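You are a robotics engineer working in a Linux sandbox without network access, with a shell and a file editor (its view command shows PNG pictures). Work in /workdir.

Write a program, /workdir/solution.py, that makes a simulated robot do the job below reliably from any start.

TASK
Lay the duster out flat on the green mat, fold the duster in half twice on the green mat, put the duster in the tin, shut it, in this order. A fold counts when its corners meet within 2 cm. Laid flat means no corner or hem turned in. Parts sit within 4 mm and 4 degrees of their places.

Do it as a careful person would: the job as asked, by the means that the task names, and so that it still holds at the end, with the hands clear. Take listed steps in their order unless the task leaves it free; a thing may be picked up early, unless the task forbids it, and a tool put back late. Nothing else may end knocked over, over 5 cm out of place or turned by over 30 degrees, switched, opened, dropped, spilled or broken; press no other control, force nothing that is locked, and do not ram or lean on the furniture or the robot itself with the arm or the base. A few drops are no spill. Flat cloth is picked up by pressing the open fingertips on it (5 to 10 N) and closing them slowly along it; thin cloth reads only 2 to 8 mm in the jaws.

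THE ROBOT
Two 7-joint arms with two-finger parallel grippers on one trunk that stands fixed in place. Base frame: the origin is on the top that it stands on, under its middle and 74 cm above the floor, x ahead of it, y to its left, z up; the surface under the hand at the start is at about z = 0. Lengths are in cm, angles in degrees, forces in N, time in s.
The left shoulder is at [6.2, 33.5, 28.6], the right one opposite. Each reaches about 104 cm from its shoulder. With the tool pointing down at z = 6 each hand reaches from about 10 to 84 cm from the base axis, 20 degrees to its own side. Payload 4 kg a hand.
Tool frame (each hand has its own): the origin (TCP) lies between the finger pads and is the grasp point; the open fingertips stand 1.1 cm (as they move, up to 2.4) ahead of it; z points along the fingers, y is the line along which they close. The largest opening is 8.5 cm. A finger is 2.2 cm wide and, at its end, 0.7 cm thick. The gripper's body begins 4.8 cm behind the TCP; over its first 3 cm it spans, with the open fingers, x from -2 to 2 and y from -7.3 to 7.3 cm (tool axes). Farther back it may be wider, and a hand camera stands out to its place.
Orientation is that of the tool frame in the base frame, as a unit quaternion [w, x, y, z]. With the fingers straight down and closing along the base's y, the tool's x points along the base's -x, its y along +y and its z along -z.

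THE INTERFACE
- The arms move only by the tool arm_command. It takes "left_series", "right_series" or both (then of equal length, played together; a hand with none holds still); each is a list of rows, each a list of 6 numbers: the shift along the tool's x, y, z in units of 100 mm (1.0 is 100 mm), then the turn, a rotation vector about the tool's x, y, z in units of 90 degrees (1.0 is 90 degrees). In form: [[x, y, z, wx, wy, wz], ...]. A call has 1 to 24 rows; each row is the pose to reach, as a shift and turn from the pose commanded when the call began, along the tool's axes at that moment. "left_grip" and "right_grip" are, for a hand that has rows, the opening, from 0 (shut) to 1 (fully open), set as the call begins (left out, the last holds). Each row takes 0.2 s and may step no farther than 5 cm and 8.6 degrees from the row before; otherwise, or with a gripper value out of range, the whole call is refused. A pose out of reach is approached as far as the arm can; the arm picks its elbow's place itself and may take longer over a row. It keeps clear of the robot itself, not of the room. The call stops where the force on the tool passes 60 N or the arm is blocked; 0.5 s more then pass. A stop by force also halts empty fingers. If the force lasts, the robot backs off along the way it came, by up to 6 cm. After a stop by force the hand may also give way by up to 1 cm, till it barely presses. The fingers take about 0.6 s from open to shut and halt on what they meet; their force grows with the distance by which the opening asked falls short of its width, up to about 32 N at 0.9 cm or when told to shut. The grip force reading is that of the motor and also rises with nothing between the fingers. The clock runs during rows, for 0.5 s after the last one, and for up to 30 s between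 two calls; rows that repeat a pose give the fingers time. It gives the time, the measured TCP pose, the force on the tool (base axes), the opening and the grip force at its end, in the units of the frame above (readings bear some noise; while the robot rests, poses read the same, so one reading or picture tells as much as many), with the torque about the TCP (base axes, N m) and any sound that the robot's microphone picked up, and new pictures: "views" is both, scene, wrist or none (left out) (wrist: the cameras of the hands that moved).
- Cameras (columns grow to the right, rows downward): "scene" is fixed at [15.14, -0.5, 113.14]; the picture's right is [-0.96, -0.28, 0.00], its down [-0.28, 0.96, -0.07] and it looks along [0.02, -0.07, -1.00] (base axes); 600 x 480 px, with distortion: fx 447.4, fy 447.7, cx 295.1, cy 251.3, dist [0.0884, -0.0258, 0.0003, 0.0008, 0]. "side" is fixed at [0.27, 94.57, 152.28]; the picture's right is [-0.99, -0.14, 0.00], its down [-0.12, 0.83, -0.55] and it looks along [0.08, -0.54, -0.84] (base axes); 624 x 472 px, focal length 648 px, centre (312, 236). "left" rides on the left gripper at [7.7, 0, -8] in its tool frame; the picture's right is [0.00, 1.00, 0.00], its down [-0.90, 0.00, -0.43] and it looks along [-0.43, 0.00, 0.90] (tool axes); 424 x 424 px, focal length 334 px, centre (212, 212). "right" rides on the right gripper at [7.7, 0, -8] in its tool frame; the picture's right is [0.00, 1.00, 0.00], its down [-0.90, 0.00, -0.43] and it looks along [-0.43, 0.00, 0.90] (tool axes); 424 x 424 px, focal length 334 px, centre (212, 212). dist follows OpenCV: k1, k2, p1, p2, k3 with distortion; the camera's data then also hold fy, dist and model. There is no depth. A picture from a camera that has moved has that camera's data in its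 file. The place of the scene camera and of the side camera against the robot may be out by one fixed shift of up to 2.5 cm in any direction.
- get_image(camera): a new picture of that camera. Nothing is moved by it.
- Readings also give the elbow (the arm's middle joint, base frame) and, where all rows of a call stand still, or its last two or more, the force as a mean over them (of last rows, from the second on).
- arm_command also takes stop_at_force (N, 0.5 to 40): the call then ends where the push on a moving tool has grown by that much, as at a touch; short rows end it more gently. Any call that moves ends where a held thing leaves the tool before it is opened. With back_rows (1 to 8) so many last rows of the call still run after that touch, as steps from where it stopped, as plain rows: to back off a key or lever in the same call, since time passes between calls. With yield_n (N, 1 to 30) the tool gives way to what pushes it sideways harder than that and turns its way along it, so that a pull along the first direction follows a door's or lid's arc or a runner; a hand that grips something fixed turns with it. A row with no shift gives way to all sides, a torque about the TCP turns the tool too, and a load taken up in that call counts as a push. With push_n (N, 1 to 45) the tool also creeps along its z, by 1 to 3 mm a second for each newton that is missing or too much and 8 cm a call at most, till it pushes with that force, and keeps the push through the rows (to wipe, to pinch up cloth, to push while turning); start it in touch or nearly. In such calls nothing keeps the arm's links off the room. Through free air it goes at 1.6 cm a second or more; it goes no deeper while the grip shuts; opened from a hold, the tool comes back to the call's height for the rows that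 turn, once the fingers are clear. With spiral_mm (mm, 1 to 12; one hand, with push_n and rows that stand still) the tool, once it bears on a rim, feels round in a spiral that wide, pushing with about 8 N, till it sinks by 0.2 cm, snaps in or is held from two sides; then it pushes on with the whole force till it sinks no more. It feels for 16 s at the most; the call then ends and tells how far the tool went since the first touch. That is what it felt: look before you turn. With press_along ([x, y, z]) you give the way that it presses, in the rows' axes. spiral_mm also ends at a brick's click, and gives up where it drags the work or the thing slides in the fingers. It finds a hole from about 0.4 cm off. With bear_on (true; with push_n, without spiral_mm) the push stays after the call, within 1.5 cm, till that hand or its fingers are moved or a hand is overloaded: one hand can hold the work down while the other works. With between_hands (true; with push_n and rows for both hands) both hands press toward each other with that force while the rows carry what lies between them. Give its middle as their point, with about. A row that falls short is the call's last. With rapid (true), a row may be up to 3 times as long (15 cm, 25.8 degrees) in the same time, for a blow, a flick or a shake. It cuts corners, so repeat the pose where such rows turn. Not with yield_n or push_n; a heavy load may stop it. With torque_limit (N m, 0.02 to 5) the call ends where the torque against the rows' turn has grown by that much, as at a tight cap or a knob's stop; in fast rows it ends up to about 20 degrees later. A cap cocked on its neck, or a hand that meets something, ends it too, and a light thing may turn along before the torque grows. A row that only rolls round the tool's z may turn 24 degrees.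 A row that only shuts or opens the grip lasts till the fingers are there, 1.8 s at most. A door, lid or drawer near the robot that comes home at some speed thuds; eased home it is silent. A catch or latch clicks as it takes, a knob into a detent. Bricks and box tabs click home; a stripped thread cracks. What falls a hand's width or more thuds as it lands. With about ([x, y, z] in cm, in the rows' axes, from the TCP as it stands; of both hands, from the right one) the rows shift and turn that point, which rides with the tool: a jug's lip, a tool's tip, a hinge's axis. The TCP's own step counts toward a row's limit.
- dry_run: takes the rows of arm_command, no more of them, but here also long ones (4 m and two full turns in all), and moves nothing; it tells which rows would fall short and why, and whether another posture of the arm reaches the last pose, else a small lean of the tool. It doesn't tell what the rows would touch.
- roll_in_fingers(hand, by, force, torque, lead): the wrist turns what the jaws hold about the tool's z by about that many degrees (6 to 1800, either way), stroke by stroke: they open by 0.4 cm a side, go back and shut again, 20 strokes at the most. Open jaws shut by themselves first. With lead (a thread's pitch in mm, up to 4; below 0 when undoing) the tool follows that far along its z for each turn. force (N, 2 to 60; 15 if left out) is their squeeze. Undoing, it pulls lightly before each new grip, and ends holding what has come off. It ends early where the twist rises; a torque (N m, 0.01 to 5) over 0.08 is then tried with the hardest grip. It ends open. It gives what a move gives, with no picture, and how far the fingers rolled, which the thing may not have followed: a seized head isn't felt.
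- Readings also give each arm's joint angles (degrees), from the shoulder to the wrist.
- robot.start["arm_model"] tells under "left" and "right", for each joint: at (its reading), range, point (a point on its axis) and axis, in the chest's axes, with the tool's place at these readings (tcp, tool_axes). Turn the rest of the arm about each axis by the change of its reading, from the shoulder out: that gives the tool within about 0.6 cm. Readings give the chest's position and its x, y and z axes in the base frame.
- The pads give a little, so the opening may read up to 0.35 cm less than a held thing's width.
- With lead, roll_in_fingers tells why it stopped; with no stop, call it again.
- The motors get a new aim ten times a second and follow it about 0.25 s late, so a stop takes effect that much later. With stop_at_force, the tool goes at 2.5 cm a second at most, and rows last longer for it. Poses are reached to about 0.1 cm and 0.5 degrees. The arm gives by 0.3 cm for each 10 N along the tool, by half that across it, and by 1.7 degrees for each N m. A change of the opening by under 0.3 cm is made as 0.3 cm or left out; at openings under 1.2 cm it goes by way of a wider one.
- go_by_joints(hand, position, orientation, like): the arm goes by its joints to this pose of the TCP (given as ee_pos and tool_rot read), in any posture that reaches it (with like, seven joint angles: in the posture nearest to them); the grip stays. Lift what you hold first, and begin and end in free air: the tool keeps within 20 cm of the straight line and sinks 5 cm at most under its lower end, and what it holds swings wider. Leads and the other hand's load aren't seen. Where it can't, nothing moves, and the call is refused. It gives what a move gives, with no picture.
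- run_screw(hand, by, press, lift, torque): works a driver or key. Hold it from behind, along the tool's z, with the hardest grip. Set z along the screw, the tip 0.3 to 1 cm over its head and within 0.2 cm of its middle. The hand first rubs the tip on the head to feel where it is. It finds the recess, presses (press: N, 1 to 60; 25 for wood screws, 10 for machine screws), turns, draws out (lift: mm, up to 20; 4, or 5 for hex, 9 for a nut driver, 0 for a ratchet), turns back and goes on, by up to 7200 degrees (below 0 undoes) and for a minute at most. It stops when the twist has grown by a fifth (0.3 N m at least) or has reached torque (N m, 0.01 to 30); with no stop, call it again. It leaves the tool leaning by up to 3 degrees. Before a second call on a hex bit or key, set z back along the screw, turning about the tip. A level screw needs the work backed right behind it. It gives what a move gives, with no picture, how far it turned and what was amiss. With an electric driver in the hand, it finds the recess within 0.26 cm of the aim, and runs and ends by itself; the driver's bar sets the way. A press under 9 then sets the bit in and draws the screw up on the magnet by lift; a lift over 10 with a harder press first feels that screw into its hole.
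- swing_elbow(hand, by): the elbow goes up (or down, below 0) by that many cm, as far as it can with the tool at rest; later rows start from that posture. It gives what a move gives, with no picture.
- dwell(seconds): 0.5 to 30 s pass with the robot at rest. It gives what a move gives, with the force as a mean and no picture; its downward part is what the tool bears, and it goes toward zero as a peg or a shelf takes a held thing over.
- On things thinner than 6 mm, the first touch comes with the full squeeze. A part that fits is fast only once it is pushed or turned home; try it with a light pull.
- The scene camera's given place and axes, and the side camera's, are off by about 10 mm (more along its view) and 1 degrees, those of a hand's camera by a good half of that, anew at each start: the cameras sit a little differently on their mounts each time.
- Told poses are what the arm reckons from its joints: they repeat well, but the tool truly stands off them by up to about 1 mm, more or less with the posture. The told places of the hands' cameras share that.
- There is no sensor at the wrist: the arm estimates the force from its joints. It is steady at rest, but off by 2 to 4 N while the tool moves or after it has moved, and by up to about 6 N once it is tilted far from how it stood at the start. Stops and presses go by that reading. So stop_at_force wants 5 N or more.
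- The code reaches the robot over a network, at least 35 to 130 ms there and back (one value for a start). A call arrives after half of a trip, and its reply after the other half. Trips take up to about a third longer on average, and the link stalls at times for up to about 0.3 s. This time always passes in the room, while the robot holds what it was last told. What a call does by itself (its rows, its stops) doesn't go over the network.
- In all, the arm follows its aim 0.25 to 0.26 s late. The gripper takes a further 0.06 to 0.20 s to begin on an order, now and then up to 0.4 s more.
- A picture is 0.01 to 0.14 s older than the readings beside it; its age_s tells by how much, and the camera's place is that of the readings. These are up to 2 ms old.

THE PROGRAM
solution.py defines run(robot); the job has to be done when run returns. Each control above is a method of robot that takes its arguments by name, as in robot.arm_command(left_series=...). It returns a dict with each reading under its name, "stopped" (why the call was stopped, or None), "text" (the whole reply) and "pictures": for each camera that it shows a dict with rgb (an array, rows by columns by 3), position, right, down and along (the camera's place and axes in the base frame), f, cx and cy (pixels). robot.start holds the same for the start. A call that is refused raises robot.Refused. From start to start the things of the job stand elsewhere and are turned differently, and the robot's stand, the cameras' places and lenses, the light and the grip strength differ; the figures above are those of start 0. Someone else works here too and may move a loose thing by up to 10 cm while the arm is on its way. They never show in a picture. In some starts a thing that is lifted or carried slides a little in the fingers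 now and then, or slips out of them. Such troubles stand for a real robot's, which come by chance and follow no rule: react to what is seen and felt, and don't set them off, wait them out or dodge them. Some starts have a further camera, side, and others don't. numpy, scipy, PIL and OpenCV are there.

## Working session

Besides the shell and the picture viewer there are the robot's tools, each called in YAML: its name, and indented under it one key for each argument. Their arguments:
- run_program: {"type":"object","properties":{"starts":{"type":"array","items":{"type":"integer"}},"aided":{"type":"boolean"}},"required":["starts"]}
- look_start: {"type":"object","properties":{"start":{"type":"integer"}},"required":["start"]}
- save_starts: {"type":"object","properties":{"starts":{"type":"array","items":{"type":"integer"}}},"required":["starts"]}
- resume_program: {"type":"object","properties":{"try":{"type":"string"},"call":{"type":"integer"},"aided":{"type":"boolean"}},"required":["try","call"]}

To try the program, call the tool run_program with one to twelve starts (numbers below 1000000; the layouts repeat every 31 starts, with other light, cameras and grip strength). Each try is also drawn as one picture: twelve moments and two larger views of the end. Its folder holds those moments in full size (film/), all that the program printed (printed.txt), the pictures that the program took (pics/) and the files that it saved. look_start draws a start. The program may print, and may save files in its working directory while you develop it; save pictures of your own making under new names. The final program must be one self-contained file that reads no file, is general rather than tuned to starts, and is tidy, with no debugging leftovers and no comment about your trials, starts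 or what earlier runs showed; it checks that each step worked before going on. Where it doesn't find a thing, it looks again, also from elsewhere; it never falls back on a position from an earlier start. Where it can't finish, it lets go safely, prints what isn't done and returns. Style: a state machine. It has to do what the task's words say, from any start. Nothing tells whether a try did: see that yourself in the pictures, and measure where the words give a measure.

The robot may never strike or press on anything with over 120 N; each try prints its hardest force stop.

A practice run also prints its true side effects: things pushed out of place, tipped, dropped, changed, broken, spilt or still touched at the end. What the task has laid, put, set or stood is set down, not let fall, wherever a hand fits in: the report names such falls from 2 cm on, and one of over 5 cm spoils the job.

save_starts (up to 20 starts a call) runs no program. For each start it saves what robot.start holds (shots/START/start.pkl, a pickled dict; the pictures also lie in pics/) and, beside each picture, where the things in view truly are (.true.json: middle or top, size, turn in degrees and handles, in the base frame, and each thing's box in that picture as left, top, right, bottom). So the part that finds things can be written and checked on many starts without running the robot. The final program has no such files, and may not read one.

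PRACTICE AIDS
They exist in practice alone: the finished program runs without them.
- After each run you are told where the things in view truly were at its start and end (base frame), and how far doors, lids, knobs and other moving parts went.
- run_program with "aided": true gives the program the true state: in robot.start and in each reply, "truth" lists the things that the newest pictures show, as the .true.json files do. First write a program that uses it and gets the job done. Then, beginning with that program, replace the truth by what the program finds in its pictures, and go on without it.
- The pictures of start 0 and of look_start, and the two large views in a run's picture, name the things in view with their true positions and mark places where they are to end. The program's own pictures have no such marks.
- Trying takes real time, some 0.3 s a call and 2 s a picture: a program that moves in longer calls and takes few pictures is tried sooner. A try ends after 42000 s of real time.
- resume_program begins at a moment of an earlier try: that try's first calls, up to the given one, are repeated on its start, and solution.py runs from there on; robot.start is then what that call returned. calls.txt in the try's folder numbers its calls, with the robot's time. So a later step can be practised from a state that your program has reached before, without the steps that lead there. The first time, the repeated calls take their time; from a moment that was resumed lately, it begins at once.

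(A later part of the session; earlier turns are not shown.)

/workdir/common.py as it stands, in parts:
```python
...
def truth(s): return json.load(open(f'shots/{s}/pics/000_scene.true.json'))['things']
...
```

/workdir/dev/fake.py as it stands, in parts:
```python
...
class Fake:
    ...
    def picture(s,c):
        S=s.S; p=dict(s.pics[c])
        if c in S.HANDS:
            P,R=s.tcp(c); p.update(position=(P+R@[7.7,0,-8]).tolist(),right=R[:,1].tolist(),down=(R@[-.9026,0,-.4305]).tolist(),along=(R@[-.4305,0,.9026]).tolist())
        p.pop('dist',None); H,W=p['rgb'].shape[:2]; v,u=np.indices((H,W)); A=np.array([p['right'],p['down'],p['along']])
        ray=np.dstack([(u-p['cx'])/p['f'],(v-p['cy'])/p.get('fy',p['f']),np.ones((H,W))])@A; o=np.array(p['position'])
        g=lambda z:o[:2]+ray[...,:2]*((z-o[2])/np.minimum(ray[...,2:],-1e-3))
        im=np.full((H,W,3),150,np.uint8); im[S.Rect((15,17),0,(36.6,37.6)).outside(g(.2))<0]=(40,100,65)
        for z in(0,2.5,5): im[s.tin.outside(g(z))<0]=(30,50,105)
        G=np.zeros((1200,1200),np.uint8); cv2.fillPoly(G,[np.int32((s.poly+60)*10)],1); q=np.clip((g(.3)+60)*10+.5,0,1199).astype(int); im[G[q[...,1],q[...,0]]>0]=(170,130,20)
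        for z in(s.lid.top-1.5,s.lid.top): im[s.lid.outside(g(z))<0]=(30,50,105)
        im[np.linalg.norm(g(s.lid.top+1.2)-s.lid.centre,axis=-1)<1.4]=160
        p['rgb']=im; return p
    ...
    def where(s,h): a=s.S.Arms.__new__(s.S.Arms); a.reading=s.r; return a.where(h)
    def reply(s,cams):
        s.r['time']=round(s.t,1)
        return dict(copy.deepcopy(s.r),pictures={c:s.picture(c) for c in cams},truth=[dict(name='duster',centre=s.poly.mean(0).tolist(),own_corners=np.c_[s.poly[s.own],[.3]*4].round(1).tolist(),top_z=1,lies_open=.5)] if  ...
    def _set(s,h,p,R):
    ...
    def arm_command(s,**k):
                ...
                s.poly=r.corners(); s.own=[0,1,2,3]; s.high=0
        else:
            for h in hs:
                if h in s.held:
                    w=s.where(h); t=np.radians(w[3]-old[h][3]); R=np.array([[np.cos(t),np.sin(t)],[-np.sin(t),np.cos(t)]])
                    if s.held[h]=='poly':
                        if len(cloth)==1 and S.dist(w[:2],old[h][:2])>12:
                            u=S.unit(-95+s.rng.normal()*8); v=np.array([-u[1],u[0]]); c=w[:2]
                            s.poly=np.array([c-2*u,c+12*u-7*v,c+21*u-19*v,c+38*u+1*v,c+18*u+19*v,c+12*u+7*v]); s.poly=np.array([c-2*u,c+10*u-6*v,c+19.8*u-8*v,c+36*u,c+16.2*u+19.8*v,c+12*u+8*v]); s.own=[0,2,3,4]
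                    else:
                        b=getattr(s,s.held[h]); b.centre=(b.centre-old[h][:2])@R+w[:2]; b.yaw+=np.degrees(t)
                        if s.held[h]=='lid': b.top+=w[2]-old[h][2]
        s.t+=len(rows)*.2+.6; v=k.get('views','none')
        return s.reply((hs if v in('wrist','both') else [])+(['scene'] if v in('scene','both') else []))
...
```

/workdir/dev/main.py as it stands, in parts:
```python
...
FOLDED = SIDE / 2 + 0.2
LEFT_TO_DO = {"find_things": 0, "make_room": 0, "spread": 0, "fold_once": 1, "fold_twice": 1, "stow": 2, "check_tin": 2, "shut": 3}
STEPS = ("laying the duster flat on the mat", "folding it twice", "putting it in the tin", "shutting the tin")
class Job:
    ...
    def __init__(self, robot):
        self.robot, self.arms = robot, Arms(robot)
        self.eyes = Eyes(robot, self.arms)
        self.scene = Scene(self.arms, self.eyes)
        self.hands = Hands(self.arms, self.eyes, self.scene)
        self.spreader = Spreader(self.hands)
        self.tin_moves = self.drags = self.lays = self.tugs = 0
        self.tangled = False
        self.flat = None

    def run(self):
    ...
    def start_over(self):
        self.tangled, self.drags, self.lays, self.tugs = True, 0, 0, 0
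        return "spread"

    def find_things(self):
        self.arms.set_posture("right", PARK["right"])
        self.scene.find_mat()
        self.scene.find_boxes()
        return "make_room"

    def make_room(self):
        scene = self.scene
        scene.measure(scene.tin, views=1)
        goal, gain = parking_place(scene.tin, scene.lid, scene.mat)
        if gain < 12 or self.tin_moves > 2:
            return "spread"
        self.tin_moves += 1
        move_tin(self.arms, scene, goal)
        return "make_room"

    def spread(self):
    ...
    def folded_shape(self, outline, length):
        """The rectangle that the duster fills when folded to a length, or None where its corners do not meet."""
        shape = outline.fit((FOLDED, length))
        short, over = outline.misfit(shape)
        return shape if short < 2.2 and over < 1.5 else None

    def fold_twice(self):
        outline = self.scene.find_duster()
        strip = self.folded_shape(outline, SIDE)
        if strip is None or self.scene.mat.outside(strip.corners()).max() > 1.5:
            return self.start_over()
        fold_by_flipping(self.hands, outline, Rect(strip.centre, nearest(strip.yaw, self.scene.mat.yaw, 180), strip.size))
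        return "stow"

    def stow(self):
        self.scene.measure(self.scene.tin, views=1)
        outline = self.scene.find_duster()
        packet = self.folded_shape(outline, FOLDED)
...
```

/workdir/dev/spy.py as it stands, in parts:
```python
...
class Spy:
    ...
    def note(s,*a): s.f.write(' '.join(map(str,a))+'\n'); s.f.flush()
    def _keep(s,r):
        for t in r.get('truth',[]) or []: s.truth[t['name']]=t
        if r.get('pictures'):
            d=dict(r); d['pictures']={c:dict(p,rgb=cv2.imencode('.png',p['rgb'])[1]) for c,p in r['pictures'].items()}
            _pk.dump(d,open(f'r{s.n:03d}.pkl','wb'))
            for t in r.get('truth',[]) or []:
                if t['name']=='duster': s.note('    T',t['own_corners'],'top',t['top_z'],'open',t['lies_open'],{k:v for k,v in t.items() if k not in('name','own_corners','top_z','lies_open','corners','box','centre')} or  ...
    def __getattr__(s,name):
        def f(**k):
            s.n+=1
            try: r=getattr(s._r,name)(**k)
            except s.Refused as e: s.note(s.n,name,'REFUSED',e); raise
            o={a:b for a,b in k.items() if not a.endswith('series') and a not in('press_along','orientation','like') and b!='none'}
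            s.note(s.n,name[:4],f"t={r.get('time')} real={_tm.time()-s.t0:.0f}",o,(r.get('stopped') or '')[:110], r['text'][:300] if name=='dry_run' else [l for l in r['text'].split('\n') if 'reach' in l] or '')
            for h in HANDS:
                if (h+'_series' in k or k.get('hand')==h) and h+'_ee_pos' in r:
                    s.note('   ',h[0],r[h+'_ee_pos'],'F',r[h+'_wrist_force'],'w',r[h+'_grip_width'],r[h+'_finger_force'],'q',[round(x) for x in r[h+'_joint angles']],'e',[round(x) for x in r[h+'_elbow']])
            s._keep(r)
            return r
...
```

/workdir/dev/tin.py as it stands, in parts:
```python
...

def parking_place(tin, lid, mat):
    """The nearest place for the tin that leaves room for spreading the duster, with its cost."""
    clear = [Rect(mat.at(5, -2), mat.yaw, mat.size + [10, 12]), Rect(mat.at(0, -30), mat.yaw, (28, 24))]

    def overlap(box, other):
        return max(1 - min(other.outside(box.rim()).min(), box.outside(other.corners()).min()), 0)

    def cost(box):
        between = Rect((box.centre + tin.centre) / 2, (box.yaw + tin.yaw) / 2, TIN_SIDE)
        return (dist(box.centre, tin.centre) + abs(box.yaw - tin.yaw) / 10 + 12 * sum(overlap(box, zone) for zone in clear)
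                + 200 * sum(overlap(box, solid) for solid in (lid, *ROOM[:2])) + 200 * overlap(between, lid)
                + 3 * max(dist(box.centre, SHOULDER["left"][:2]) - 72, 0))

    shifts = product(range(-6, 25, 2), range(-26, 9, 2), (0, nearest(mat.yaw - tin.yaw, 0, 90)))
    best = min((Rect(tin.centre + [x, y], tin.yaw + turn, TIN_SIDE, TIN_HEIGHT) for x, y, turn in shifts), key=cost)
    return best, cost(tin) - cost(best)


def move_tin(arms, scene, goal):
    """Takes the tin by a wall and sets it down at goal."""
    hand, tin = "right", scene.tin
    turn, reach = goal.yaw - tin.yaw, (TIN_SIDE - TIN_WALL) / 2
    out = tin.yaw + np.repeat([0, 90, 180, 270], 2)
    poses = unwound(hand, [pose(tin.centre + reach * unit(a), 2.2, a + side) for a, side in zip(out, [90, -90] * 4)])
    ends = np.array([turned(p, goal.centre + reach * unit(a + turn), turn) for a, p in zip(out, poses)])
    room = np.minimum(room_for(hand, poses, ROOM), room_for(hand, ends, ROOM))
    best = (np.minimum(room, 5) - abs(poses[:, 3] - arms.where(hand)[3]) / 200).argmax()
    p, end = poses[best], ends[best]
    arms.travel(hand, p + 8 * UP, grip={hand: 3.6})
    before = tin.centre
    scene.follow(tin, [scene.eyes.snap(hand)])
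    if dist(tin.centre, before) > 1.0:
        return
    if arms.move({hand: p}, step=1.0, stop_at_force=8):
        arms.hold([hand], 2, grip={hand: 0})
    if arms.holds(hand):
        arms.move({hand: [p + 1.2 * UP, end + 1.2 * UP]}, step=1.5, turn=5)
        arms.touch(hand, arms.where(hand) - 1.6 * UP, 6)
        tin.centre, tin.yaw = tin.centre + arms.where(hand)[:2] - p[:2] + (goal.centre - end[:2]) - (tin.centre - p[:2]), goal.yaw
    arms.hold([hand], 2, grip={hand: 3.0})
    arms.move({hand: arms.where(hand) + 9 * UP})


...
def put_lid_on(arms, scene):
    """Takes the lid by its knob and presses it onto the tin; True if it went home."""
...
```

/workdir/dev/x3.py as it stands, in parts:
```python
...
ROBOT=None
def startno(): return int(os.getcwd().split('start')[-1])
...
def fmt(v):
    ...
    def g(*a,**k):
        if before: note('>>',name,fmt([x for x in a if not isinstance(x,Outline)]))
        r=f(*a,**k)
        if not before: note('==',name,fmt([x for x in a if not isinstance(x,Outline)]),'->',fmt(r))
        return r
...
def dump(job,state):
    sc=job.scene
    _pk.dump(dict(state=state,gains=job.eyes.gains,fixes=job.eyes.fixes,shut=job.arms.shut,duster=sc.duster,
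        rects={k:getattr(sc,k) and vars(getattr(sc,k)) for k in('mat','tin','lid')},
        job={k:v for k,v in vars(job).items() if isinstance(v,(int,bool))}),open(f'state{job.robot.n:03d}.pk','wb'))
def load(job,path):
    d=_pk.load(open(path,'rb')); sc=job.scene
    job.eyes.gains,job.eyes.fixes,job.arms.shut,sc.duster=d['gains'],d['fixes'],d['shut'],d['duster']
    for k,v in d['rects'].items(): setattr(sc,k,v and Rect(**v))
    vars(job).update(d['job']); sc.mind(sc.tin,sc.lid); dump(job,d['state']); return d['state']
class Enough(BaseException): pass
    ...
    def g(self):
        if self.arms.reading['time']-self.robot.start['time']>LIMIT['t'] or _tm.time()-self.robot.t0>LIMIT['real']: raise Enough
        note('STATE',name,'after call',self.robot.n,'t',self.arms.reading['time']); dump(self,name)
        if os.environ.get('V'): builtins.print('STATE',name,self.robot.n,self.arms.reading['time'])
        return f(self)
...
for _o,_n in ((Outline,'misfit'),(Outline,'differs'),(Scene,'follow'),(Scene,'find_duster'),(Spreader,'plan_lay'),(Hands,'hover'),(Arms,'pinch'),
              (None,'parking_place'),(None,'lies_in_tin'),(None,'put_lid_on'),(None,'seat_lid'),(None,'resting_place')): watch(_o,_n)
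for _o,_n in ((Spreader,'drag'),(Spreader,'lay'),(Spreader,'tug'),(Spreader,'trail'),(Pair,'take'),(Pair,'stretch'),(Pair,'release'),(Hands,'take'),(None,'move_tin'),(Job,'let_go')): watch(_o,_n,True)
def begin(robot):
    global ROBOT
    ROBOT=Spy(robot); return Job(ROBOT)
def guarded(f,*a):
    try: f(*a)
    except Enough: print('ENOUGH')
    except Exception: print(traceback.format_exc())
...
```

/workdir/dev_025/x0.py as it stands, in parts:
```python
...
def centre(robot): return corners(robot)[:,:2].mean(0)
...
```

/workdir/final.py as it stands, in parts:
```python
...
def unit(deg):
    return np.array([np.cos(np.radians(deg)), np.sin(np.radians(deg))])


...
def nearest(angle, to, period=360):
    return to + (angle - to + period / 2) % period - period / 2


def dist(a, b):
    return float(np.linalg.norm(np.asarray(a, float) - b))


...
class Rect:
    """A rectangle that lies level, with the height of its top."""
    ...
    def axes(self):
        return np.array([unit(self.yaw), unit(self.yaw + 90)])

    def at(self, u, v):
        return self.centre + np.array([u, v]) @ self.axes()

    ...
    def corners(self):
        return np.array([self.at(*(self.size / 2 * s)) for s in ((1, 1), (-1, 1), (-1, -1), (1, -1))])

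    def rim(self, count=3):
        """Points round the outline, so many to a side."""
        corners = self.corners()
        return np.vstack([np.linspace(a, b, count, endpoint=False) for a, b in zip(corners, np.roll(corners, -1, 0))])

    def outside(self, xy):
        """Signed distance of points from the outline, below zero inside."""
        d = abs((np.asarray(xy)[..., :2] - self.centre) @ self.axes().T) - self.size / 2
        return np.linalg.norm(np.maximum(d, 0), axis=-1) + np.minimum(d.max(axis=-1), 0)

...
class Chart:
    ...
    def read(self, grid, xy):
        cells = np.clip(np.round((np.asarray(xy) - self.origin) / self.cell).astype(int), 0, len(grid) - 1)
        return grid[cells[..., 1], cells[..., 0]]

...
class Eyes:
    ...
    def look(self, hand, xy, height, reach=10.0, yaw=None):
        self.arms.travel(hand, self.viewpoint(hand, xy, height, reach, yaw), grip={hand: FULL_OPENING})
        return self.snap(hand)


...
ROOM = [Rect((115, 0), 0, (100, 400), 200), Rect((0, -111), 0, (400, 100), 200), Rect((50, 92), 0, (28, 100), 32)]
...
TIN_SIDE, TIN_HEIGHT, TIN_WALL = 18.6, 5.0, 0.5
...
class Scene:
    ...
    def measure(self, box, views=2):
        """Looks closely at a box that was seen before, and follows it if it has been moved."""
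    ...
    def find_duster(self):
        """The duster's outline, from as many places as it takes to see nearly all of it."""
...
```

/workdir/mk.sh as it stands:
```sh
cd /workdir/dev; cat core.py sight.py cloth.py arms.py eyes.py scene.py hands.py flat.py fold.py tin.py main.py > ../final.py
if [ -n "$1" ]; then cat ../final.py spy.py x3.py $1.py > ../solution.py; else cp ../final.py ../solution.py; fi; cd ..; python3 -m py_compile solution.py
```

```bash
cd /workdir && python3 - <<'EOF'
import re
def sub(f,a,b):
    s=open(f).read(); assert s.count(a)==1,(f,a,s.count(a)); open(f,'w').write(s.replace(a,b))
s=open('dev/tin.py').read()
old=s[s.index("def parking_place"):s.index("def move_tin")]
sub('dev/tin.py',old,'''def free_place(tin, home, lid, zones):
    """The place nearest to home where the tin is out of some zones, and how much better it is than its own."""
    def overlap(box, other):
        return max(1 - min(other.outside(box.rim()).min(), box.outside(other.corners()).min()), 0)

    def cost(box):
        between = Rect((box.centre + tin.centre) / 2, (box.yaw + tin.yaw) / 2, TIN_SIDE)
        return (dist(box.centre, home.centre) + abs(box.yaw - yaw) / 6
                + 12 * sum(overlap(box, zone) for zone in zones)
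                + 200 * (sum(overlap(box, solid) for solid in (lid, *ROOM[:2])) + overlap(between, lid)))

    yaw = nearest(home.yaw, tin.yaw, 90)
    shifts = product(range(-6, 25, 2), range(-26, 9, 2), (0, nearest(zones[0].yaw - yaw, 0, 90)))
    best = min((Rect(home.centre + [x, y], yaw + turn, TIN_SIDE, TIN_HEIGHT) for x, y, turn in shifts), key=cost)
    return best, cost(tin) - cost(best)


''')
sub('dev/tin.py',"        tin.centre, tin.yaw = tin.centre + arms.where(hand)[:2] - p[:2] + (goal.centre - end[:2]) - (tin.centre - p[:2]), goal.yaw\n",
"        tin.centre, tin.yaw = goal.centre + (arms.where(hand) - end)[:2], goal.yaw\n")
sub('dev/main.py','''        scene = self.scene
        scene.measure(scene.tin, views=1)
        goal, gain = parking_place(scene.tin, scene.lid, scene.mat)
        if gain < 12 or self.tin_moves > 2:
            return "spread"
        self.tin_moves += 1
        move_tin(self.arms, scene, goal)
        return "make_room"
''','''        mat = self.scene.mat
        zones = [Rect(mat.at(5, -2), mat.yaw, mat.size + [10, 12]), Rect(mat.at(0, -30), mat.yaw, (28, 24))]
        return "make_room" if self.shift_tin(zones, 12) else "spread"
''')
sub('dev/main.py','''    def find_things(self):
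''','''    def shift_tin(self, zones, worth):
        """Moves the tin out of some zones, as near its own place as they allow; False if it may stay."""
        scene = self.scene
        scene.measure(scene.tin, views=1)
        self.tin_home = self.tin_home or Rect(scene.tin.centre, scene.tin.yaw, TIN_SIDE)
        goal, gain = free_place(scene.tin, self.tin_home, scene.lid, zones)
        self.tin_moves = self.tin_moves + 1 if gain > worth and self.tin_moves < 3 else 0
        if self.tin_moves:
            move_tin(self.arms, scene, goal)
        return self.tin_moves > 0

    def find_things(self):
''')
sub('dev/main.py',"        self.flat = None\n","        self.flat = self.tin_home = None\n")
sub('dev/main.py','''        return "stow"

    def stow(self):
        self.scene.measure(self.scene.tin, views=1)
        outline''','''        return "check_folds"

    def check_folds(self):
        return "put_back" if self.folded_shape(self.scene.find_duster(), FOLDED) else self.start_over()

    def put_back(self):
        return "put_back" if self.shift_tin([Rect(self.scene.duster, self.scene.mat.yaw, FOLDED + 3)], 3) else "stow"

    def stow(self):
        outline''')
sub('dev/main.py','''        return "spread"

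    def shift_tin''','''        return "make_room"

    def shift_tin''')
sub('dev/main.py','''LEFT_TO_DO = {"find_things": 0, "make_room": 0, "spread": 0, "fold_once": 1, "fold_twice": 1, "stow": 2, "check_tin": 2, "shut": 3}''',
'''LEFT_TO_DO = {"find_things": 0, "make_room": 0, "spread": 0, "fold_once": 1, "fold_twice": 1, "check_folds": 1,
              "put_back": 2, "stow": 2, "check_tin": 2, "shut": 3}''')
sub('dev/x3.py',"'parking_place'","'free_place'")
sub('dev/x3.py',"job={k:v for k,v in vars(job).items() if isinstance(v,(int,bool))})","home=job.tin_home and vars(job.tin_home),job={k:v for k,v in vars(job).items() if isinstance(v,(int,bool))})")
sub('dev/x3.py',"vars(job).update(d['job']);","vars(job).update(d['job']); job.tin_home=d['home'] and Rect(**d['home']);")
sub('dev/fake.py',"G=np.zeros((1200,1200),np.uint8); cv2.fillPoly(G,[np.int32((s.poly+60)*10)],1); q=np.clip((g(.3)+60)*10+.5,0,1199).astype(int); im[G[q[...,1],q[...,0]]>0]=(170,130,20)",
"G=np.zeros((1400,1400),np.uint8); cv2.fillPoly(G,[np.int32((s.poly+60)*10)],1); q=np.clip((g(.3)+60)*10+.5,0,1399).astype(int); im[(G[q[...,1],q[...,0]]>0)&((s.tin.outside(g(5))<-.5)|(s.tin.outside(s.poly.mean(0))>0))]=(170,130,20)")
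sub('dev/fake.py',"s.poly=np.array([c-2*u,c+12*u-7*v,c+21*u-19*v,c+38*u+1*v,c+18*u+19*v,c+12*u+7*v]); s.poly=np.array([c-2*u,c+10*u-6*v,c+19.8*u-8*v,c+36*u,c+16.2*u+19.8*v,c+12*u+8*v])",
"u=S.unit(-108+s.rng.normal()*5); v=np.array([-u[1],u[0]]); s.poly=np.array([c-2*u,c+8*u-4*v,c+22*u-9*v,c+36*u,c+20*u+16*v,c+14*u+10*v,c+9*u+5*v])")
sub('dev/spy.py',"[l for l in r['text'].split('\\n') if 'reach' in l]","[l for l in r['text'].split('\\n') if 'reach' in l or not l.startswith(('time','left','right','chest')) and 'stopped' not in l]")
sub('dev/spy.py',"                if t['name']=='duster':","                if t['name'][:3]=='tin': s.note('    B',t['name'],t['centre'],t['yaw'],t['tilt'])\n                if t['name']=='duster':")
EOF
cat > dev/lid1.py <<'EOF'
def lidtest(job):
    sc,a=job.scene,job.arms; n=startno()
    job.find_things()
    if n in (1,8):
        while job.make_room()!='spread': pass
        sc.duster=np.array([23.,23.])
        while job.put_back()!='stow': pass
    off={0:(0,0,0),1:(0,0,0),2:(.15,0,0),3:(.3,0,0),4:(.3,.3,0),5:(0,0,2),8:(0,0,0),19:(0,.5,0),20:(0,0,4)}.get(n,(0,0,0))
    sc.measure(sc.tin); note('tin',fmt(sc.tin),ROBOT.truth['tin']); sc.measure(sc.lid); note('lid',fmt(sc.lid),ROBOT.truth['tin lid'])
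    sc.tin.centre=sc.tin.centre+np.array(off[:2])@sc.tin.axes(); sc.tin.yaw+=off[2]
    put_lid_on(a,sc); job.eyes.look('right',sc.tin.centre,32,12); note(ROBOT.truth['tin'],ROBOT.truth['tin lid'])
def run(robot): guarded(lidtest,begin(robot))
EOF
sh mk.sh full && (V=1 timeout 550 python3 dev/fake.py 8 2>&1 | grep -v ' -1.[23] ' | head -60); sh mk.sh lid1 && for n in 1 19 20; do V=1 python3 dev/fake.py $n | grep -v ' -1.[23] ' | cut -c1-150|head -30; grep -E "^(==|PRINT)" runs/fake_start$n/log.txt | cut -c1-250 | tail -4; done
```

```text
STATE find_things 0 0
STATE make_room 19 39.4
24 5 0.3 [('r', [26, 1, 5, 75, 0, 0], 0.3, 25)]
24 6 -0.6 [('r', [26, 1, 4, 75, 0, 0], -0.6, 24)]
STATE make_room 29 55.6
STATE spread 31 58.2
STATE spread 48 90.2
STATE spread 77 144.0
86 12 0.1 [('r', [4, 26, 12, -66, 13, -29], 0.1, 12)]
87 0 0.1 [('r', [4, 26, 12, -66, 13, -29], 0.1, 12)]
STATE spread 92 175.2
STATE fold_once 98 187.6
STATE fold_twice 121 229.4
137 3 0.4 [('l', [30, 2, 3, -43, -1, 1], 6.6, 18)]
137 4 0.3 [('l', [30, 2, 1, -43, -1, 1], 5.1, 15)]
138 0 0.3 [('l', [30, 2, 1, -43, -1, 1], 4.7, 15)]
138 1 0.3 [('l', [30, 2, 0, -43, -1, 1], 4.3, 14)]
138 2 0.4 [('l', [30, 2, 0, -43, -1, 1], 3.8, 13)]
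139 0 0.4 [('l', [30, 2, 0, -43, -1, 1], 4.1, 14)]
139 1 0.4 [('l', [30, 2, 0, -43, -1, 1], 4.1, 14)]
140 0 0.4 [('l', [30, 2, 0, -43, -1, 1], 4.1, 14)]
140 1 0.4 [('l', [30, 2, 0, -43, -1, 1], 4.1, 14)]
140 2 0.4 [('l', [30, 2, 0, -43, -1, 1], 4.1, 14)]
141 0 0.5 [('l', [30, 2, 0, -43, -1, 1], 4.1, 14)]
141 1 0.5 [('l', [30, 2, 0, -43, -1, 1], 4.1, 14)]
141 2 0.5 [('l', [30, 2, 0, -43, -1, 1], 4.1, 14)]
142 0 0.4 [('l', [30, 2, 1, -43, -1, 1], 4.7, 15)]
STATE check_folds 146 273.4
STATE put_back 149 283.0
154 5 0.3 [('r', [44, -1, 5, 90, 0, 0], 0.3, 36)]
154 6 -0.6 [('r', [44, -1, 4, 90, 0, 0], -0.6, 35)]
156 2 -0.6 [('r', [41, -1, 3, 88, 0, 0], -0.6, 32)]
STATE put_back 159 299.6
STATE stow 161 302.2
STATE check_tin 187 344.4
STATE shut 193 358.0
204 6 0.3 [('r', [35, -1, 5, 36, 0, 0], 0.3, 29)]
sim 385 cpu 25
STATE find_things 0 0
STATE make_room 19 39.4
24 5 0.3 [('r', [35, -8, 5, 104, 0, 0], 0.3, 24)]
24 6 -0.6 [('r', [35, -8, 4, 104, 0, 0], -0.6, 22)]
STATE make_room 29 54.4
STATE put_back 31 57.0
36 5 0.3 [('r', [45, -6, 5, 90, 0, 0], 0.3, 33)]
36 6 -0.6 [('r', [45, -6, 4, 90, 0, 0], -0.6, 32)]
38 2 0.0 [('r', [42, -7, 3, 94, 0, 0], 0.0, 28)]
STATE put_back 41 70.6
Traceback (most recent call last):
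  File "/workdir/solution.py", line 1552, in guarded
    try: f(*a)
         ~^^^^
  File "/workdir/solution.py", line 1564, in lidtest
    sc.measure(sc.tin); note('tin',fmt(sc.tin),ROBOT.truth['tin']); sc.measure(sc.lid); note('lid',fmt(sc.lid),ROBOT.truth['tin lid'])
                                               ~~~~~~~~~~~^^^^^^^
KeyError: 'tin'

sim 82 cpu 8
== free_place [R([43.8, -6.19] 14.0 [18.6, 18.6] t5.0) R([43.8, -6.2] 14.0 [18.6, 18.6] t0.0) R([40.91, -32.4] 5.0 [18.8, 18.8] t1.5) [R([23.0, 23.0] 0.0 [17.2, 17.2] t0.0)]] -> [R([43.8, -6.2] 14.0 [18.6, 18.6] t5.0) 0.02]
== follow [R([43.8, -6.19] 14.0 [18.6, 18.6] t5.0) [.]] -> 1.00
== follow [R([43.8, -6.19] 14.0 [18.6, 18.6] t5.0) [. .]] -> 1.00
PRINT Traceback (most recent call last):
STATE find_things 0 0
Traceback (most recent call last):
  File "/workdir/solution.py", line 1552, in guarded
    try: f(*a)
         ~^^^^
  File "/workdir/solution.py", line 1564, in lidtest
    sc.measure(sc.tin); note('tin',fmt(sc.tin),ROBOT.truth['tin']); sc.measure(sc.lid); note('lid',fmt(sc.lid),ROBOT.truth['tin lid'])
                                               ~~~~~~~~~~~^^^^^^^
KeyError: 'tin'

sim 50 cpu 3
== follow [R([32.1, -17.3] 1.0 [18.6, 18.6] t5.0) [.]] -> 0.88
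== follow [R([32.09, -17.3] 1.0 [18.6, 18.6] t5.0) [. .]] -> 0.96
PRINT Traceback (most recent call last):
STATE find_things 0 0
Traceback (most recent call last):
  File "/workdir/solution.py", line 1552, in guarded
    try: f(*a)
         ~^^^^
  File "/workdir/solution.py", line 1564, in lidtest
    sc.measure(sc.tin); note('tin',fmt(sc.tin),ROBOT.truth['tin']); sc.measure(sc.lid); note('lid',fmt(sc.lid),ROBOT.truth['tin lid'])
                                               ~~~~~~~~~~~^^^^^^^
KeyError: 'tin'

sim 49 cpu 3
== follow [R([48.9, 2.0] 79.0 [18.5, 18.5] t5.0) [.]] -> 1.00
== follow [R([48.9, 2.0] 79.0 [18.5, 18.5] t5.0) [. .]] -> 1.00
PRINT Traceback (most recent call last):
```

run_program:
  starts: [0,1,2,3,4,5,8,19,20]
  aided: true

```text
start 0: the program crashed; ended at 0 s after 0 calls; force stops 0; side effects: none; picture: runs/026_start0/film.png
truly, at the start (base frame, cm): duster middle [10.2, -13.2, 2.0], its own corners [[6.0, -10.5, 0.1], [10.5, -23.5, 0.1], [14.7, -23.5, 0.1], [12.4, -1.9, 0.3]], 33% lying open; green mat top [15.0, 17.0, 0.2], turned -90.0 degrees; tin top [44.9, -7.2, 0.4], turned 54.0 degrees; tin middle [44.9, -7.2, 2.5], turned 54.0 degrees; tin lid middle [33.5, -42.2, 1.8], turned 7.0 degrees
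truly, at the end (base frame, cm): duster middle [10.2, -13.2, 2.0], its own corners [[6.0, -10.5, 0.1], [10.5, -23.5, 0.1], [14.7, -23.5, 0.1], [12.4, -1.9, 0.3]], 33% lying open; green mat top [15.0, 17.0, 0.2], turned -90.0 degrees; tin top [44.9, -7.2, 0.4], turned 54.0 degrees; tin middle [44.9, -7.2, 2.5], turned 54.0 degrees; tin lid middle [33.5, -42.2, 1.8], turned 7.0 degrees
Traceback (most recent call last):
  File "solution.py", line 1567, in run
    def run(robot): guarded(lidtest,begin(robot))
                                    ~~~~~^^^^^^^
  File "solution.py", line 1550, in begin
    ROBOT=Spy(robot); return Job(ROBOT)
  File "solution.py", line 1466, in __init__
    s._r=r; s.start=r.start; s.Refused=r.Refused; s.n=0; s.t0=_tm.time(); s.f=open('log.txt','w'); s.truth={}; s._keep(r.start)
                                                                                                               ~~~~~~~^^^^^^^^^
  File "solution.py", line 1474, in _keep
    if t['name'][:3]=='tin': s.note('    B',t['name'],t['centre'],t['yaw'],t['tilt'])
                                                      ~^^^^^^^^^^
KeyError: 'centre'

start 1: the program crashed; ended at 0 s after 0 calls; force stops 0; side effects: none; picture: runs/026_start1/film.png
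truly, at the start (base frame, cm): duster middle [5.0, -14.7, 1.8], its own corners [[0.4, -10.9, 0.1], [0.7, -24.5, 0.1], [6.0, -25.1, 3.4], [10.7, -6.0, 0.1]], 35% lying open; green mat top [15.0, 17.0, 0.2], turned -90.0 degrees; tin top [43.7, -6.2, 0.5], turned 14.0 degrees; tin middle [43.8, -6.2, 2.6], turned 14.0 degrees; tin lid middle [40.9, -32.4, 1.8], turned -85.0 degrees
truly, at the end (base frame, cm): duster middle [5.0, -14.7, 1.8], its own corners [[0.4, -10.9, 0.1], [0.7, -24.5, 0.1], [6.0, -25.1, 3.4], [10.7, -6.0, 0.1]], 35% lying open; green mat top [15.0, 17.0, 0.2], turned -90.0 degrees; tin top [43.7, -6.2, 0.5], turned 14.0 degrees; tin middle [43.8, -6.2, 2.6], turned 14.0 degrees; tin lid middle [40.9, -32.4, 1.8], turned -85.0 degrees
Traceback (most recent call last):
  File "solution.py", line 1567, in run
    def run(robot): guarded(lidtest,begin(robot))
                                    ~~~~~^^^^^^^
  File "solution.py", line 1550, in begin
    ROBOT=Spy(robot); return Job(ROBOT)
  File "solution.py", line 1466, in __init__
    s._r=r; s.start=r.start; s.Refused=r.Refused; s.n=0; s.t0=_tm.time(); s.f=open('log.txt','w'); s.truth={}; s._keep(r.start)
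                                                                                                               ~~~~~~~^^^^^^^^^
  File "solution.py", line 1474, in _keep
    if t['name'][:3]=='tin': s.note('    B',t['name'],t['centre'],t['yaw'],t['tilt'])
                                                      ~^^^^^^^^^^
KeyError: 'centre'

start 2: the program crashed; ended at 0 s after 0 calls; force stops 0; side effects: none; picture: runs/026_start2/film.png
truly, at the start (base frame, cm): duster middle [5.7, -14.9, 1.7], its own corners [[2.1, -11.6, 0.1], [3.3, -24.8, 0.1], [6.3, -25.8, 1.2], [14.4, -6.0, 0.1]], 36% lying open; green mat top [15.0, 17.0, 0.2], turned -90.0 degrees; tin top [42.1, -11.9, 0.4], turned -159.0 degrees; tin middle [42.1, -11.9, 2.5], turned -159.0 degrees; tin lid middle [27.0, -42.7, 1.8], turned 136.0 degrees
truly, at the end (base frame, cm): duster middle [5.7, -14.9, 1.7], its own corners [[2.1, -11.6, 0.1], [3.3, -24.8, 0.1], [6.3, -25.8, 1.2], [14.4, -6.0, 0.1]], 36% lying open; green mat top [15.0, 17.0, 0.2], turned -90.0 degrees; tin top [42.1, -11.9, 0.4], turned -159.0 degrees; tin middle [42.1, -11.9, 2.5], turned -159.0 degrees; tin lid middle [27.0, -42.7, 1.8], turned 136.0 degrees
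Traceback (most recent call last):
  File "solution.py", line 1567, in run
    def run(robot): guarded(lidtest,begin(robot))
                                    ~~~~~^^^^^^^
  File "solution.py", line 1550, in begin
    ROBOT=Spy(robot); return Job(ROBOT)
  File "solution.py", line 1466, in __init__
    s._r=r; s.start=r.start; s.Refused=r.Refused; s.n=0; s.t0=_tm.time(); s.f=open('log.txt','w'); s.truth={}; s._keep(r.start)
                                                                                                               ~~~~~~~^^^^^^^^^
  File "solution.py", line 1474, in _keep
    if t['name'][:3]=='tin': s.note('    B',t['name'],t['centre'],t['yaw'],t['tilt'])
                                                      ~^^^^^^^^^^
KeyError: 'centre'

start 3: the program crashed; ended at 0 s after 0 calls; force stops 0; side effects: none; picture: runs/026_start3/film.png
truly, at the start (base frame, cm): duster middle [9.8, -16.3, 1.7], its own corners [[6.0, -12.4, 0.1], [7.4, -27.2, 0.3], [13.6, -26.5, 0.1], [16.1, -3.4, 0.2]], 40% lying open; green mat top [15.0, 17.0, 0.2], turned -90.0 degrees; tin top [40.0, -9.5, 0.4], turned 107.0 degrees; tin middle [40.0, -9.5, 2.5], turned 107.0 degrees; tin lid middle [31.8, -34.5, 1.8], turned 77.0 degrees
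truly, at the end (base frame, cm): duster middle [9.8, -16.3, 1.7], its own corners [[6.0, -12.4, 0.1], [7.4, -27.2, 0.3], [13.6, -26.5, 0.1], [16.1, -3.4, 0.2]], 40% lying open; green mat top [15.0, 17.0, 0.2], turned -90.0 degrees; tin top [40.0, -9.5, 0.4], turned 107.0 degrees; tin middle [40.0, -9.5, 2.5], turned 107.0 degrees; tin lid middle [31.8, -34.5, 1.8], turned 77.0 degrees
Traceback (most recent call last):
  File "solution.py", line 1567, in run
    def run(robot): guarded(lidtest,begin(robot))
                                    ~~~~~^^^^^^^
  File "solution.py", line 1550, in begin
    ROBOT=Spy(robot); return Job(ROBOT)
  File "solution.py", line 1466, in __init__
    s._r=r; s.start=r.start; s.Refused=r.Refused; s.n=0; s.t0=_tm.time(); s.f=open('log.txt','w'); s.truth={}; s._keep(r.start)
                                                                                                               ~~~~~~~^^^^^^^^^
  File "solution.py", line 1474, in _keep
    if t['name'][:3]=='tin': s.note('    B',t['name'],t['centre'],t['yaw'],t['tilt'])
                                                      ~^^^^^^^^^^
KeyError: 'centre'

start 4: the program crashed; ended at 0 s after 0 calls; force stops 0; side effects: none; picture: runs/026_start4/film.png
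truly, at the start (base frame, cm): duster middle [9.5, -15.5, 1.7], its own corners [[5.4, -13.0, 0.1], [11.1, -24.6, 0.6], [14.1, -25.8, 0.5], [13.3, -2.4, 0.1]], 39% lying open; green mat top [15.0, 17.0, 0.2], turned -90.0 degrees; tin top [41.3, -15.0, 0.4], turned -140.0 degrees; tin middle [41.3, -15.0, 2.5], turned -140.0 degrees; tin lid middle [27.8, -41.8, 1.8], turned -78.0 degrees
truly, at the end (base frame, cm): duster middle [9.5, -15.5, 1.7], its own corners [[5.4, -13.0, 0.1], [11.1, -24.6, 0.6], [14.1, -25.8, 0.5], [13.3, -2.4, 0.1]], 39% lying open; green mat top [15.0, 17.0, 0.2], turned -90.0 degrees; tin top [41.3, -15.0, 0.4], turned -140.0 degrees; tin middle [41.3, -15.0, 2.5], turned -140.0 degrees; tin lid middle [27.8, -41.8, 1.8], turned -78.0 degrees
Traceback (most recent call last):
  File "solution.py", line 1567, in run
    def run(robot): guarded(lidtest,begin(robot))
                                    ~~~~~^^^^^^^
  File "solution.py", line 1550, in begin
    ROBOT=Spy(robot); return Job(ROBOT)
  File "solution.py", line 1466, in __init__
    s._r=r; s.start=r.start; s.Refused=r.Refused; s.n=0; s.t0=_tm.time(); s.f=open('log.txt','w'); s.truth={}; s._keep(r.start)
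                                                                                                               ~~~~~~~^^^^^^^^^
  File "solution.py", line 1474, in _keep
    if t['name'][:3]=='tin': s.note('    B',t['name'],t['centre'],t['yaw'],t['tilt'])
                                                      ~^^^^^^^^^^
KeyError: 'centre'

start 5: the program crashed; ended at 0 s after 0 calls; force stops 0; side effects: none; picture: runs/026_start5/film.png
truly, at the start (base frame, cm): duster middle [7.7, -16.3, 1.8], its own corners [[2.5, -15.2, 0.1], [7.8, -26.5, 0.1], [8.5, -26.4, 0.5], [12.1, -3.9, 0.1]], 30% lying open; green mat top [15.0, 17.0, 0.2], turned -90.0 degrees; tin top [45.0, -8.5, 0.4], turned -13.0 degrees; tin middle [45.0, -8.5, 2.5], turned -13.0 degrees; tin lid middle [37.2, -36.5, 1.8], turned -63.0 degrees
truly, at the end (base frame, cm): duster middle [7.7, -16.3, 1.8], its own corners [[2.5, -15.2, 0.1], [7.8, -26.5, 0.1], [8.5, -26.4, 0.5], [12.1, -3.9, 0.1]], 30% lying open; green mat top [15.0, 17.0, 0.2], turned -90.0 degrees; tin top [45.0, -8.5, 0.4], turned -13.0 degrees; tin middle [45.0, -8.5, 2.5], turned -13.0 degrees; tin lid middle [37.2, -36.5, 1.8], turned -63.0 degrees
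Traceback (most recent call last):
  File "solution.py", line 1567, in run
    def run(robot): guarded(lidtest,begin(robot))
                                    ~~~~~^^^^^^^
  File "solution.py", line 1550, in begin
    ROBOT=Spy(robot); return Job(ROBOT)
  File "solution.py", line 1466, in __init__
    s._r=r; s.start=r.start; s.Refused=r.Refused; s.n=0; s.t0=_tm.time(); s.f=open('log.txt','w'); s.truth={}; s._keep(r.start)
                                                                                                               ~~~~~~~^^^^^^^^^
  File "solution.py", line 1474, in _keep
    if t['name'][:3]=='tin': s.note('    B',t['name'],t['centre'],t['yaw'],t['tilt'])
                                                      ~^^^^^^^^^^
KeyError: 'centre'

start 8: the program crashed; ended at 0 s after 0 calls; force stops 0; side effects: none; picture: runs/026_start8/film.png
truly, at the start (base frame, cm): duster middle [9.6, -16.4, 2.0], its own corners [[4.8, -12.3, 0.2], [8.7, -26.4, 0.5], [11.3, -25.2, 2.4], [14.7, -4.0, 0.2]], 33% lying open; green mat top [15.0, 17.0, 0.2], turned -90.0 degrees; tin top [34.8, -1.2, 0.6], turned 165.0 degrees; tin middle [34.8, -1.2, 2.7], turned 165.0 degrees; tin lid middle [37.7, -36.8, 1.8], turned -156.0 degrees
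truly, at the end (base frame, cm): duster middle [9.6, -16.4, 2.0], its own corners [[4.8, -12.3, 0.2], [8.7, -26.4, 0.5], [11.3, -25.2, 2.4], [14.7, -4.0, 0.2]], 33% lying open; green mat top [15.0, 17.0, 0.2], turned -90.0 degrees; tin top [34.8, -1.2, 0.6], turned 165.0 degrees; tin middle [34.8, -1.2, 2.7], turned 165.0 degrees; tin lid middle [37.7, -36.8, 1.8], turned -156.0 degrees
Traceback (most recent call last):
  File "solution.py", line 1567, in run
    def run(robot): guarded(lidtest,begin(robot))
                                    ~~~~~^^^^^^^
  File "solution.py", line 1550, in begin
    ROBOT=Spy(robot); return Job(ROBOT)
  File "solution.py", line 1466, in __init__
    s._r=r; s.start=r.start; s.Refused=r.Refused; s.n=0; s.t0=_tm.time(); s.f=open('log.txt','w'); s.truth={}; s._keep(r.start)
                                                                                                               ~~~~~~~^^^^^^^^^
  File "solution.py", line 1474, in _keep
    if t['name'][:3]=='tin': s.note('    B',t['name'],t['centre'],t['yaw'],t['tilt'])
                                                      ~^^^^^^^^^^
KeyError: 'centre'

start 19: the program crashed; ended at 0 s after 0 calls; force stops 0; side effects: none; picture: runs/026_start19/film.png
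truly, at the start (base frame, cm): duster middle [11.2, -17.8, 1.9], its own corners [[6.4, -14.6, 0.1], [10.1, -27.7, 0.6], [17.0, -27.5, 0.2], [15.0, -5.8, 0.2]], 35% lying open; green mat top [15.0, 17.0, 0.2], turned -90.0 degrees; tin top [32.1, -17.3, 0.4], turned -89.0 degrees; tin middle [32.1, -17.3, 2.5], turned -89.0 degrees; tin lid middle [29.7, -44.0, 1.8], turned 13.0 degrees
truly, at the end (base frame, cm): duster middle [11.2, -17.8, 1.9], its own corners [[6.4, -14.6, 0.1], [10.1, -27.7, 0.6], [17.0, -27.5, 0.2], [15.0, -5.8, 0.2]], 35% lying open; green mat top [15.0, 17.0, 0.2], turned -90.0 degrees; tin top [32.1, -17.3, 0.4], turned -89.0 degrees; tin middle [32.1, -17.3, 2.5], turned -89.0 degrees; tin lid middle [29.7, -44.0, 1.8], turned 13.0 degrees
Traceback (most recent call last):
  File "solution.py", line 1567, in run
    def run(robot): guarded(lidtest,begin(robot))
                                    ~~~~~^^^^^^^
  File "solution.py", line 1550, in begin
    ROBOT=Spy(robot); return Job(ROBOT)
  File "solution.py", line 1466, in __init__
    s._r=r; s.start=r.start; s.Refused=r.Refused; s.n=0; s.t0=_tm.time(); s.f=open('log.txt','w'); s.truth={}; s._keep(r.start)
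                                                                                                               ~~~~~~~^^^^^^^^^
  File "solution.py", line 1474, in _keep
    if t['name'][:3]=='tin': s.note('    B',t['name'],t['centre'],t['yaw'],t['tilt'])
                                                      ~^^^^^^^^^^
KeyError: 'centre'

start 20: the program crashed; ended at 0 s after 0 calls; force stops 0; side effects: none; picture: runs/026_start20/film.png
truly, at the start (base frame, cm): duster middle [9.0, -16.4, 1.8], its own corners [[4.9, -11.6, 0.1], [5.7, -23.6, 0.2], [12.4, -27.9, 0.1], [15.7, -4.9, 0.2]], 35% lying open; green mat top [15.0, 17.0, 0.2], turned -90.0 degrees; tin top [48.9, 2.0, 0.4], turned 79.0 degrees; tin middle [48.9, 2.0, 2.5], turned 79.0 degrees; tin lid middle [39.7, -37.2, 1.8], turned -146.0 degrees
truly, at the end (base frame, cm): duster middle [9.0, -16.4, 1.8], its own corners [[4.9, -11.6, 0.1], [5.7, -23.6, 0.2], [12.4, -27.9, 0.1], [15.7, -4.9, 0.2]], 35% lying open; green mat top [15.0, 17.0, 0.2], turned -90.0 degrees; tin top [48.9, 2.0, 0.4], turned 79.0 degrees; tin middle [48.9, 2.0, 2.5], turned 79.0 degrees; tin lid middle [39.7, -37.2, 1.8], turned -146.0 degrees
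Traceback (most recent call last):
  File "solution.py", line 1567, in run
    def run(robot): guarded(lidtest,begin(robot))
                                    ~~~~~^^^^^^^
  File "solution.py", line 1550, in begin
    ROBOT=Spy(robot); return Job(ROBOT)
  File "solution.py", line 1466, in __init__
    s._r=r; s.start=r.start; s.Refused=r.Refused; s.n=0; s.t0=_tm.time(); s.f=open('log.txt','w'); s.truth={}; s._keep(r.start)
                                                                                                               ~~~~~~~^^^^^^^^^
  File "solution.py", line 1474, in _keep
    if t['name'][:3]=='tin': s.note('    B',t['name'],t['centre'],t['yaw'],t['tilt'])
                                                      ~^^^^^^^^^^
KeyError: 'centre'
```

```bash
cd /workdir && python3 - <<'EOF'
s=open('dev/spy.py').read()
s=s.replace("if t['name'][:3]=='tin': s.note(","if t['name'][:3]=='tin' and 'centre' in t: s.note(")
s=s.replace("for t in r.get('truth',[]) or []: s.truth[t['name']]=t","for t in r.get('truth',[]) or []: s.truth[t['name']]=t if 'centre' in t else s.truth.get(t['name'],t)")
open('dev/spy.py','w').write(s)
s=open('dev/fake.py').read()
s=s.replace("top_z=1,lies_open=.5)] if cams","top_z=1,lies_open=.5),dict(name='tin',top=0)]+[dict(name=k,centre=b.centre.round(2).tolist(),yaw=b.yaw,tilt=0) for k,b in(('tin',s.tin),('tin lid',s.lid))] if cams")
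open('dev/fake.py','w').write(s)
EOF
sh mk.sh lid1 && for n in 19 20; do V=1 python3 dev/fake.py $n | grep -v ' -1.[23] ' | cut -c1-150|head -12; grep -E "^(==|PRINT)" runs/fake_start$n/log.txt | cut -c1-250 | tail -2; done
```

```text
STATE find_things 0 0
35 6 0.4 [('r', [32, -17, 5, 18, 5, 2], 0.4, 17)]
sim 77 cpu 5
== seat_lid [. right [29.7, -44.0, 1.8, 30.0, 4.3, 2.5] [32.1, -16.8, 5.6, 18.0, 4.8, 1.5]] -> True
== put_lid_on [. .] -> True
STATE find_things 0 0
34 6 0.3 [('r', [49, 2, 5, 34, 0, 0], 0.3, 44)]
sim 77 cpu 5
== seat_lid [. right [39.7, -37.2, 1.7, 75.0, -0.0, 0.0] [48.9, 2.0, 5.5, 34.0, 0.0, 0.0]] -> True
== put_lid_on [. .] -> True
```

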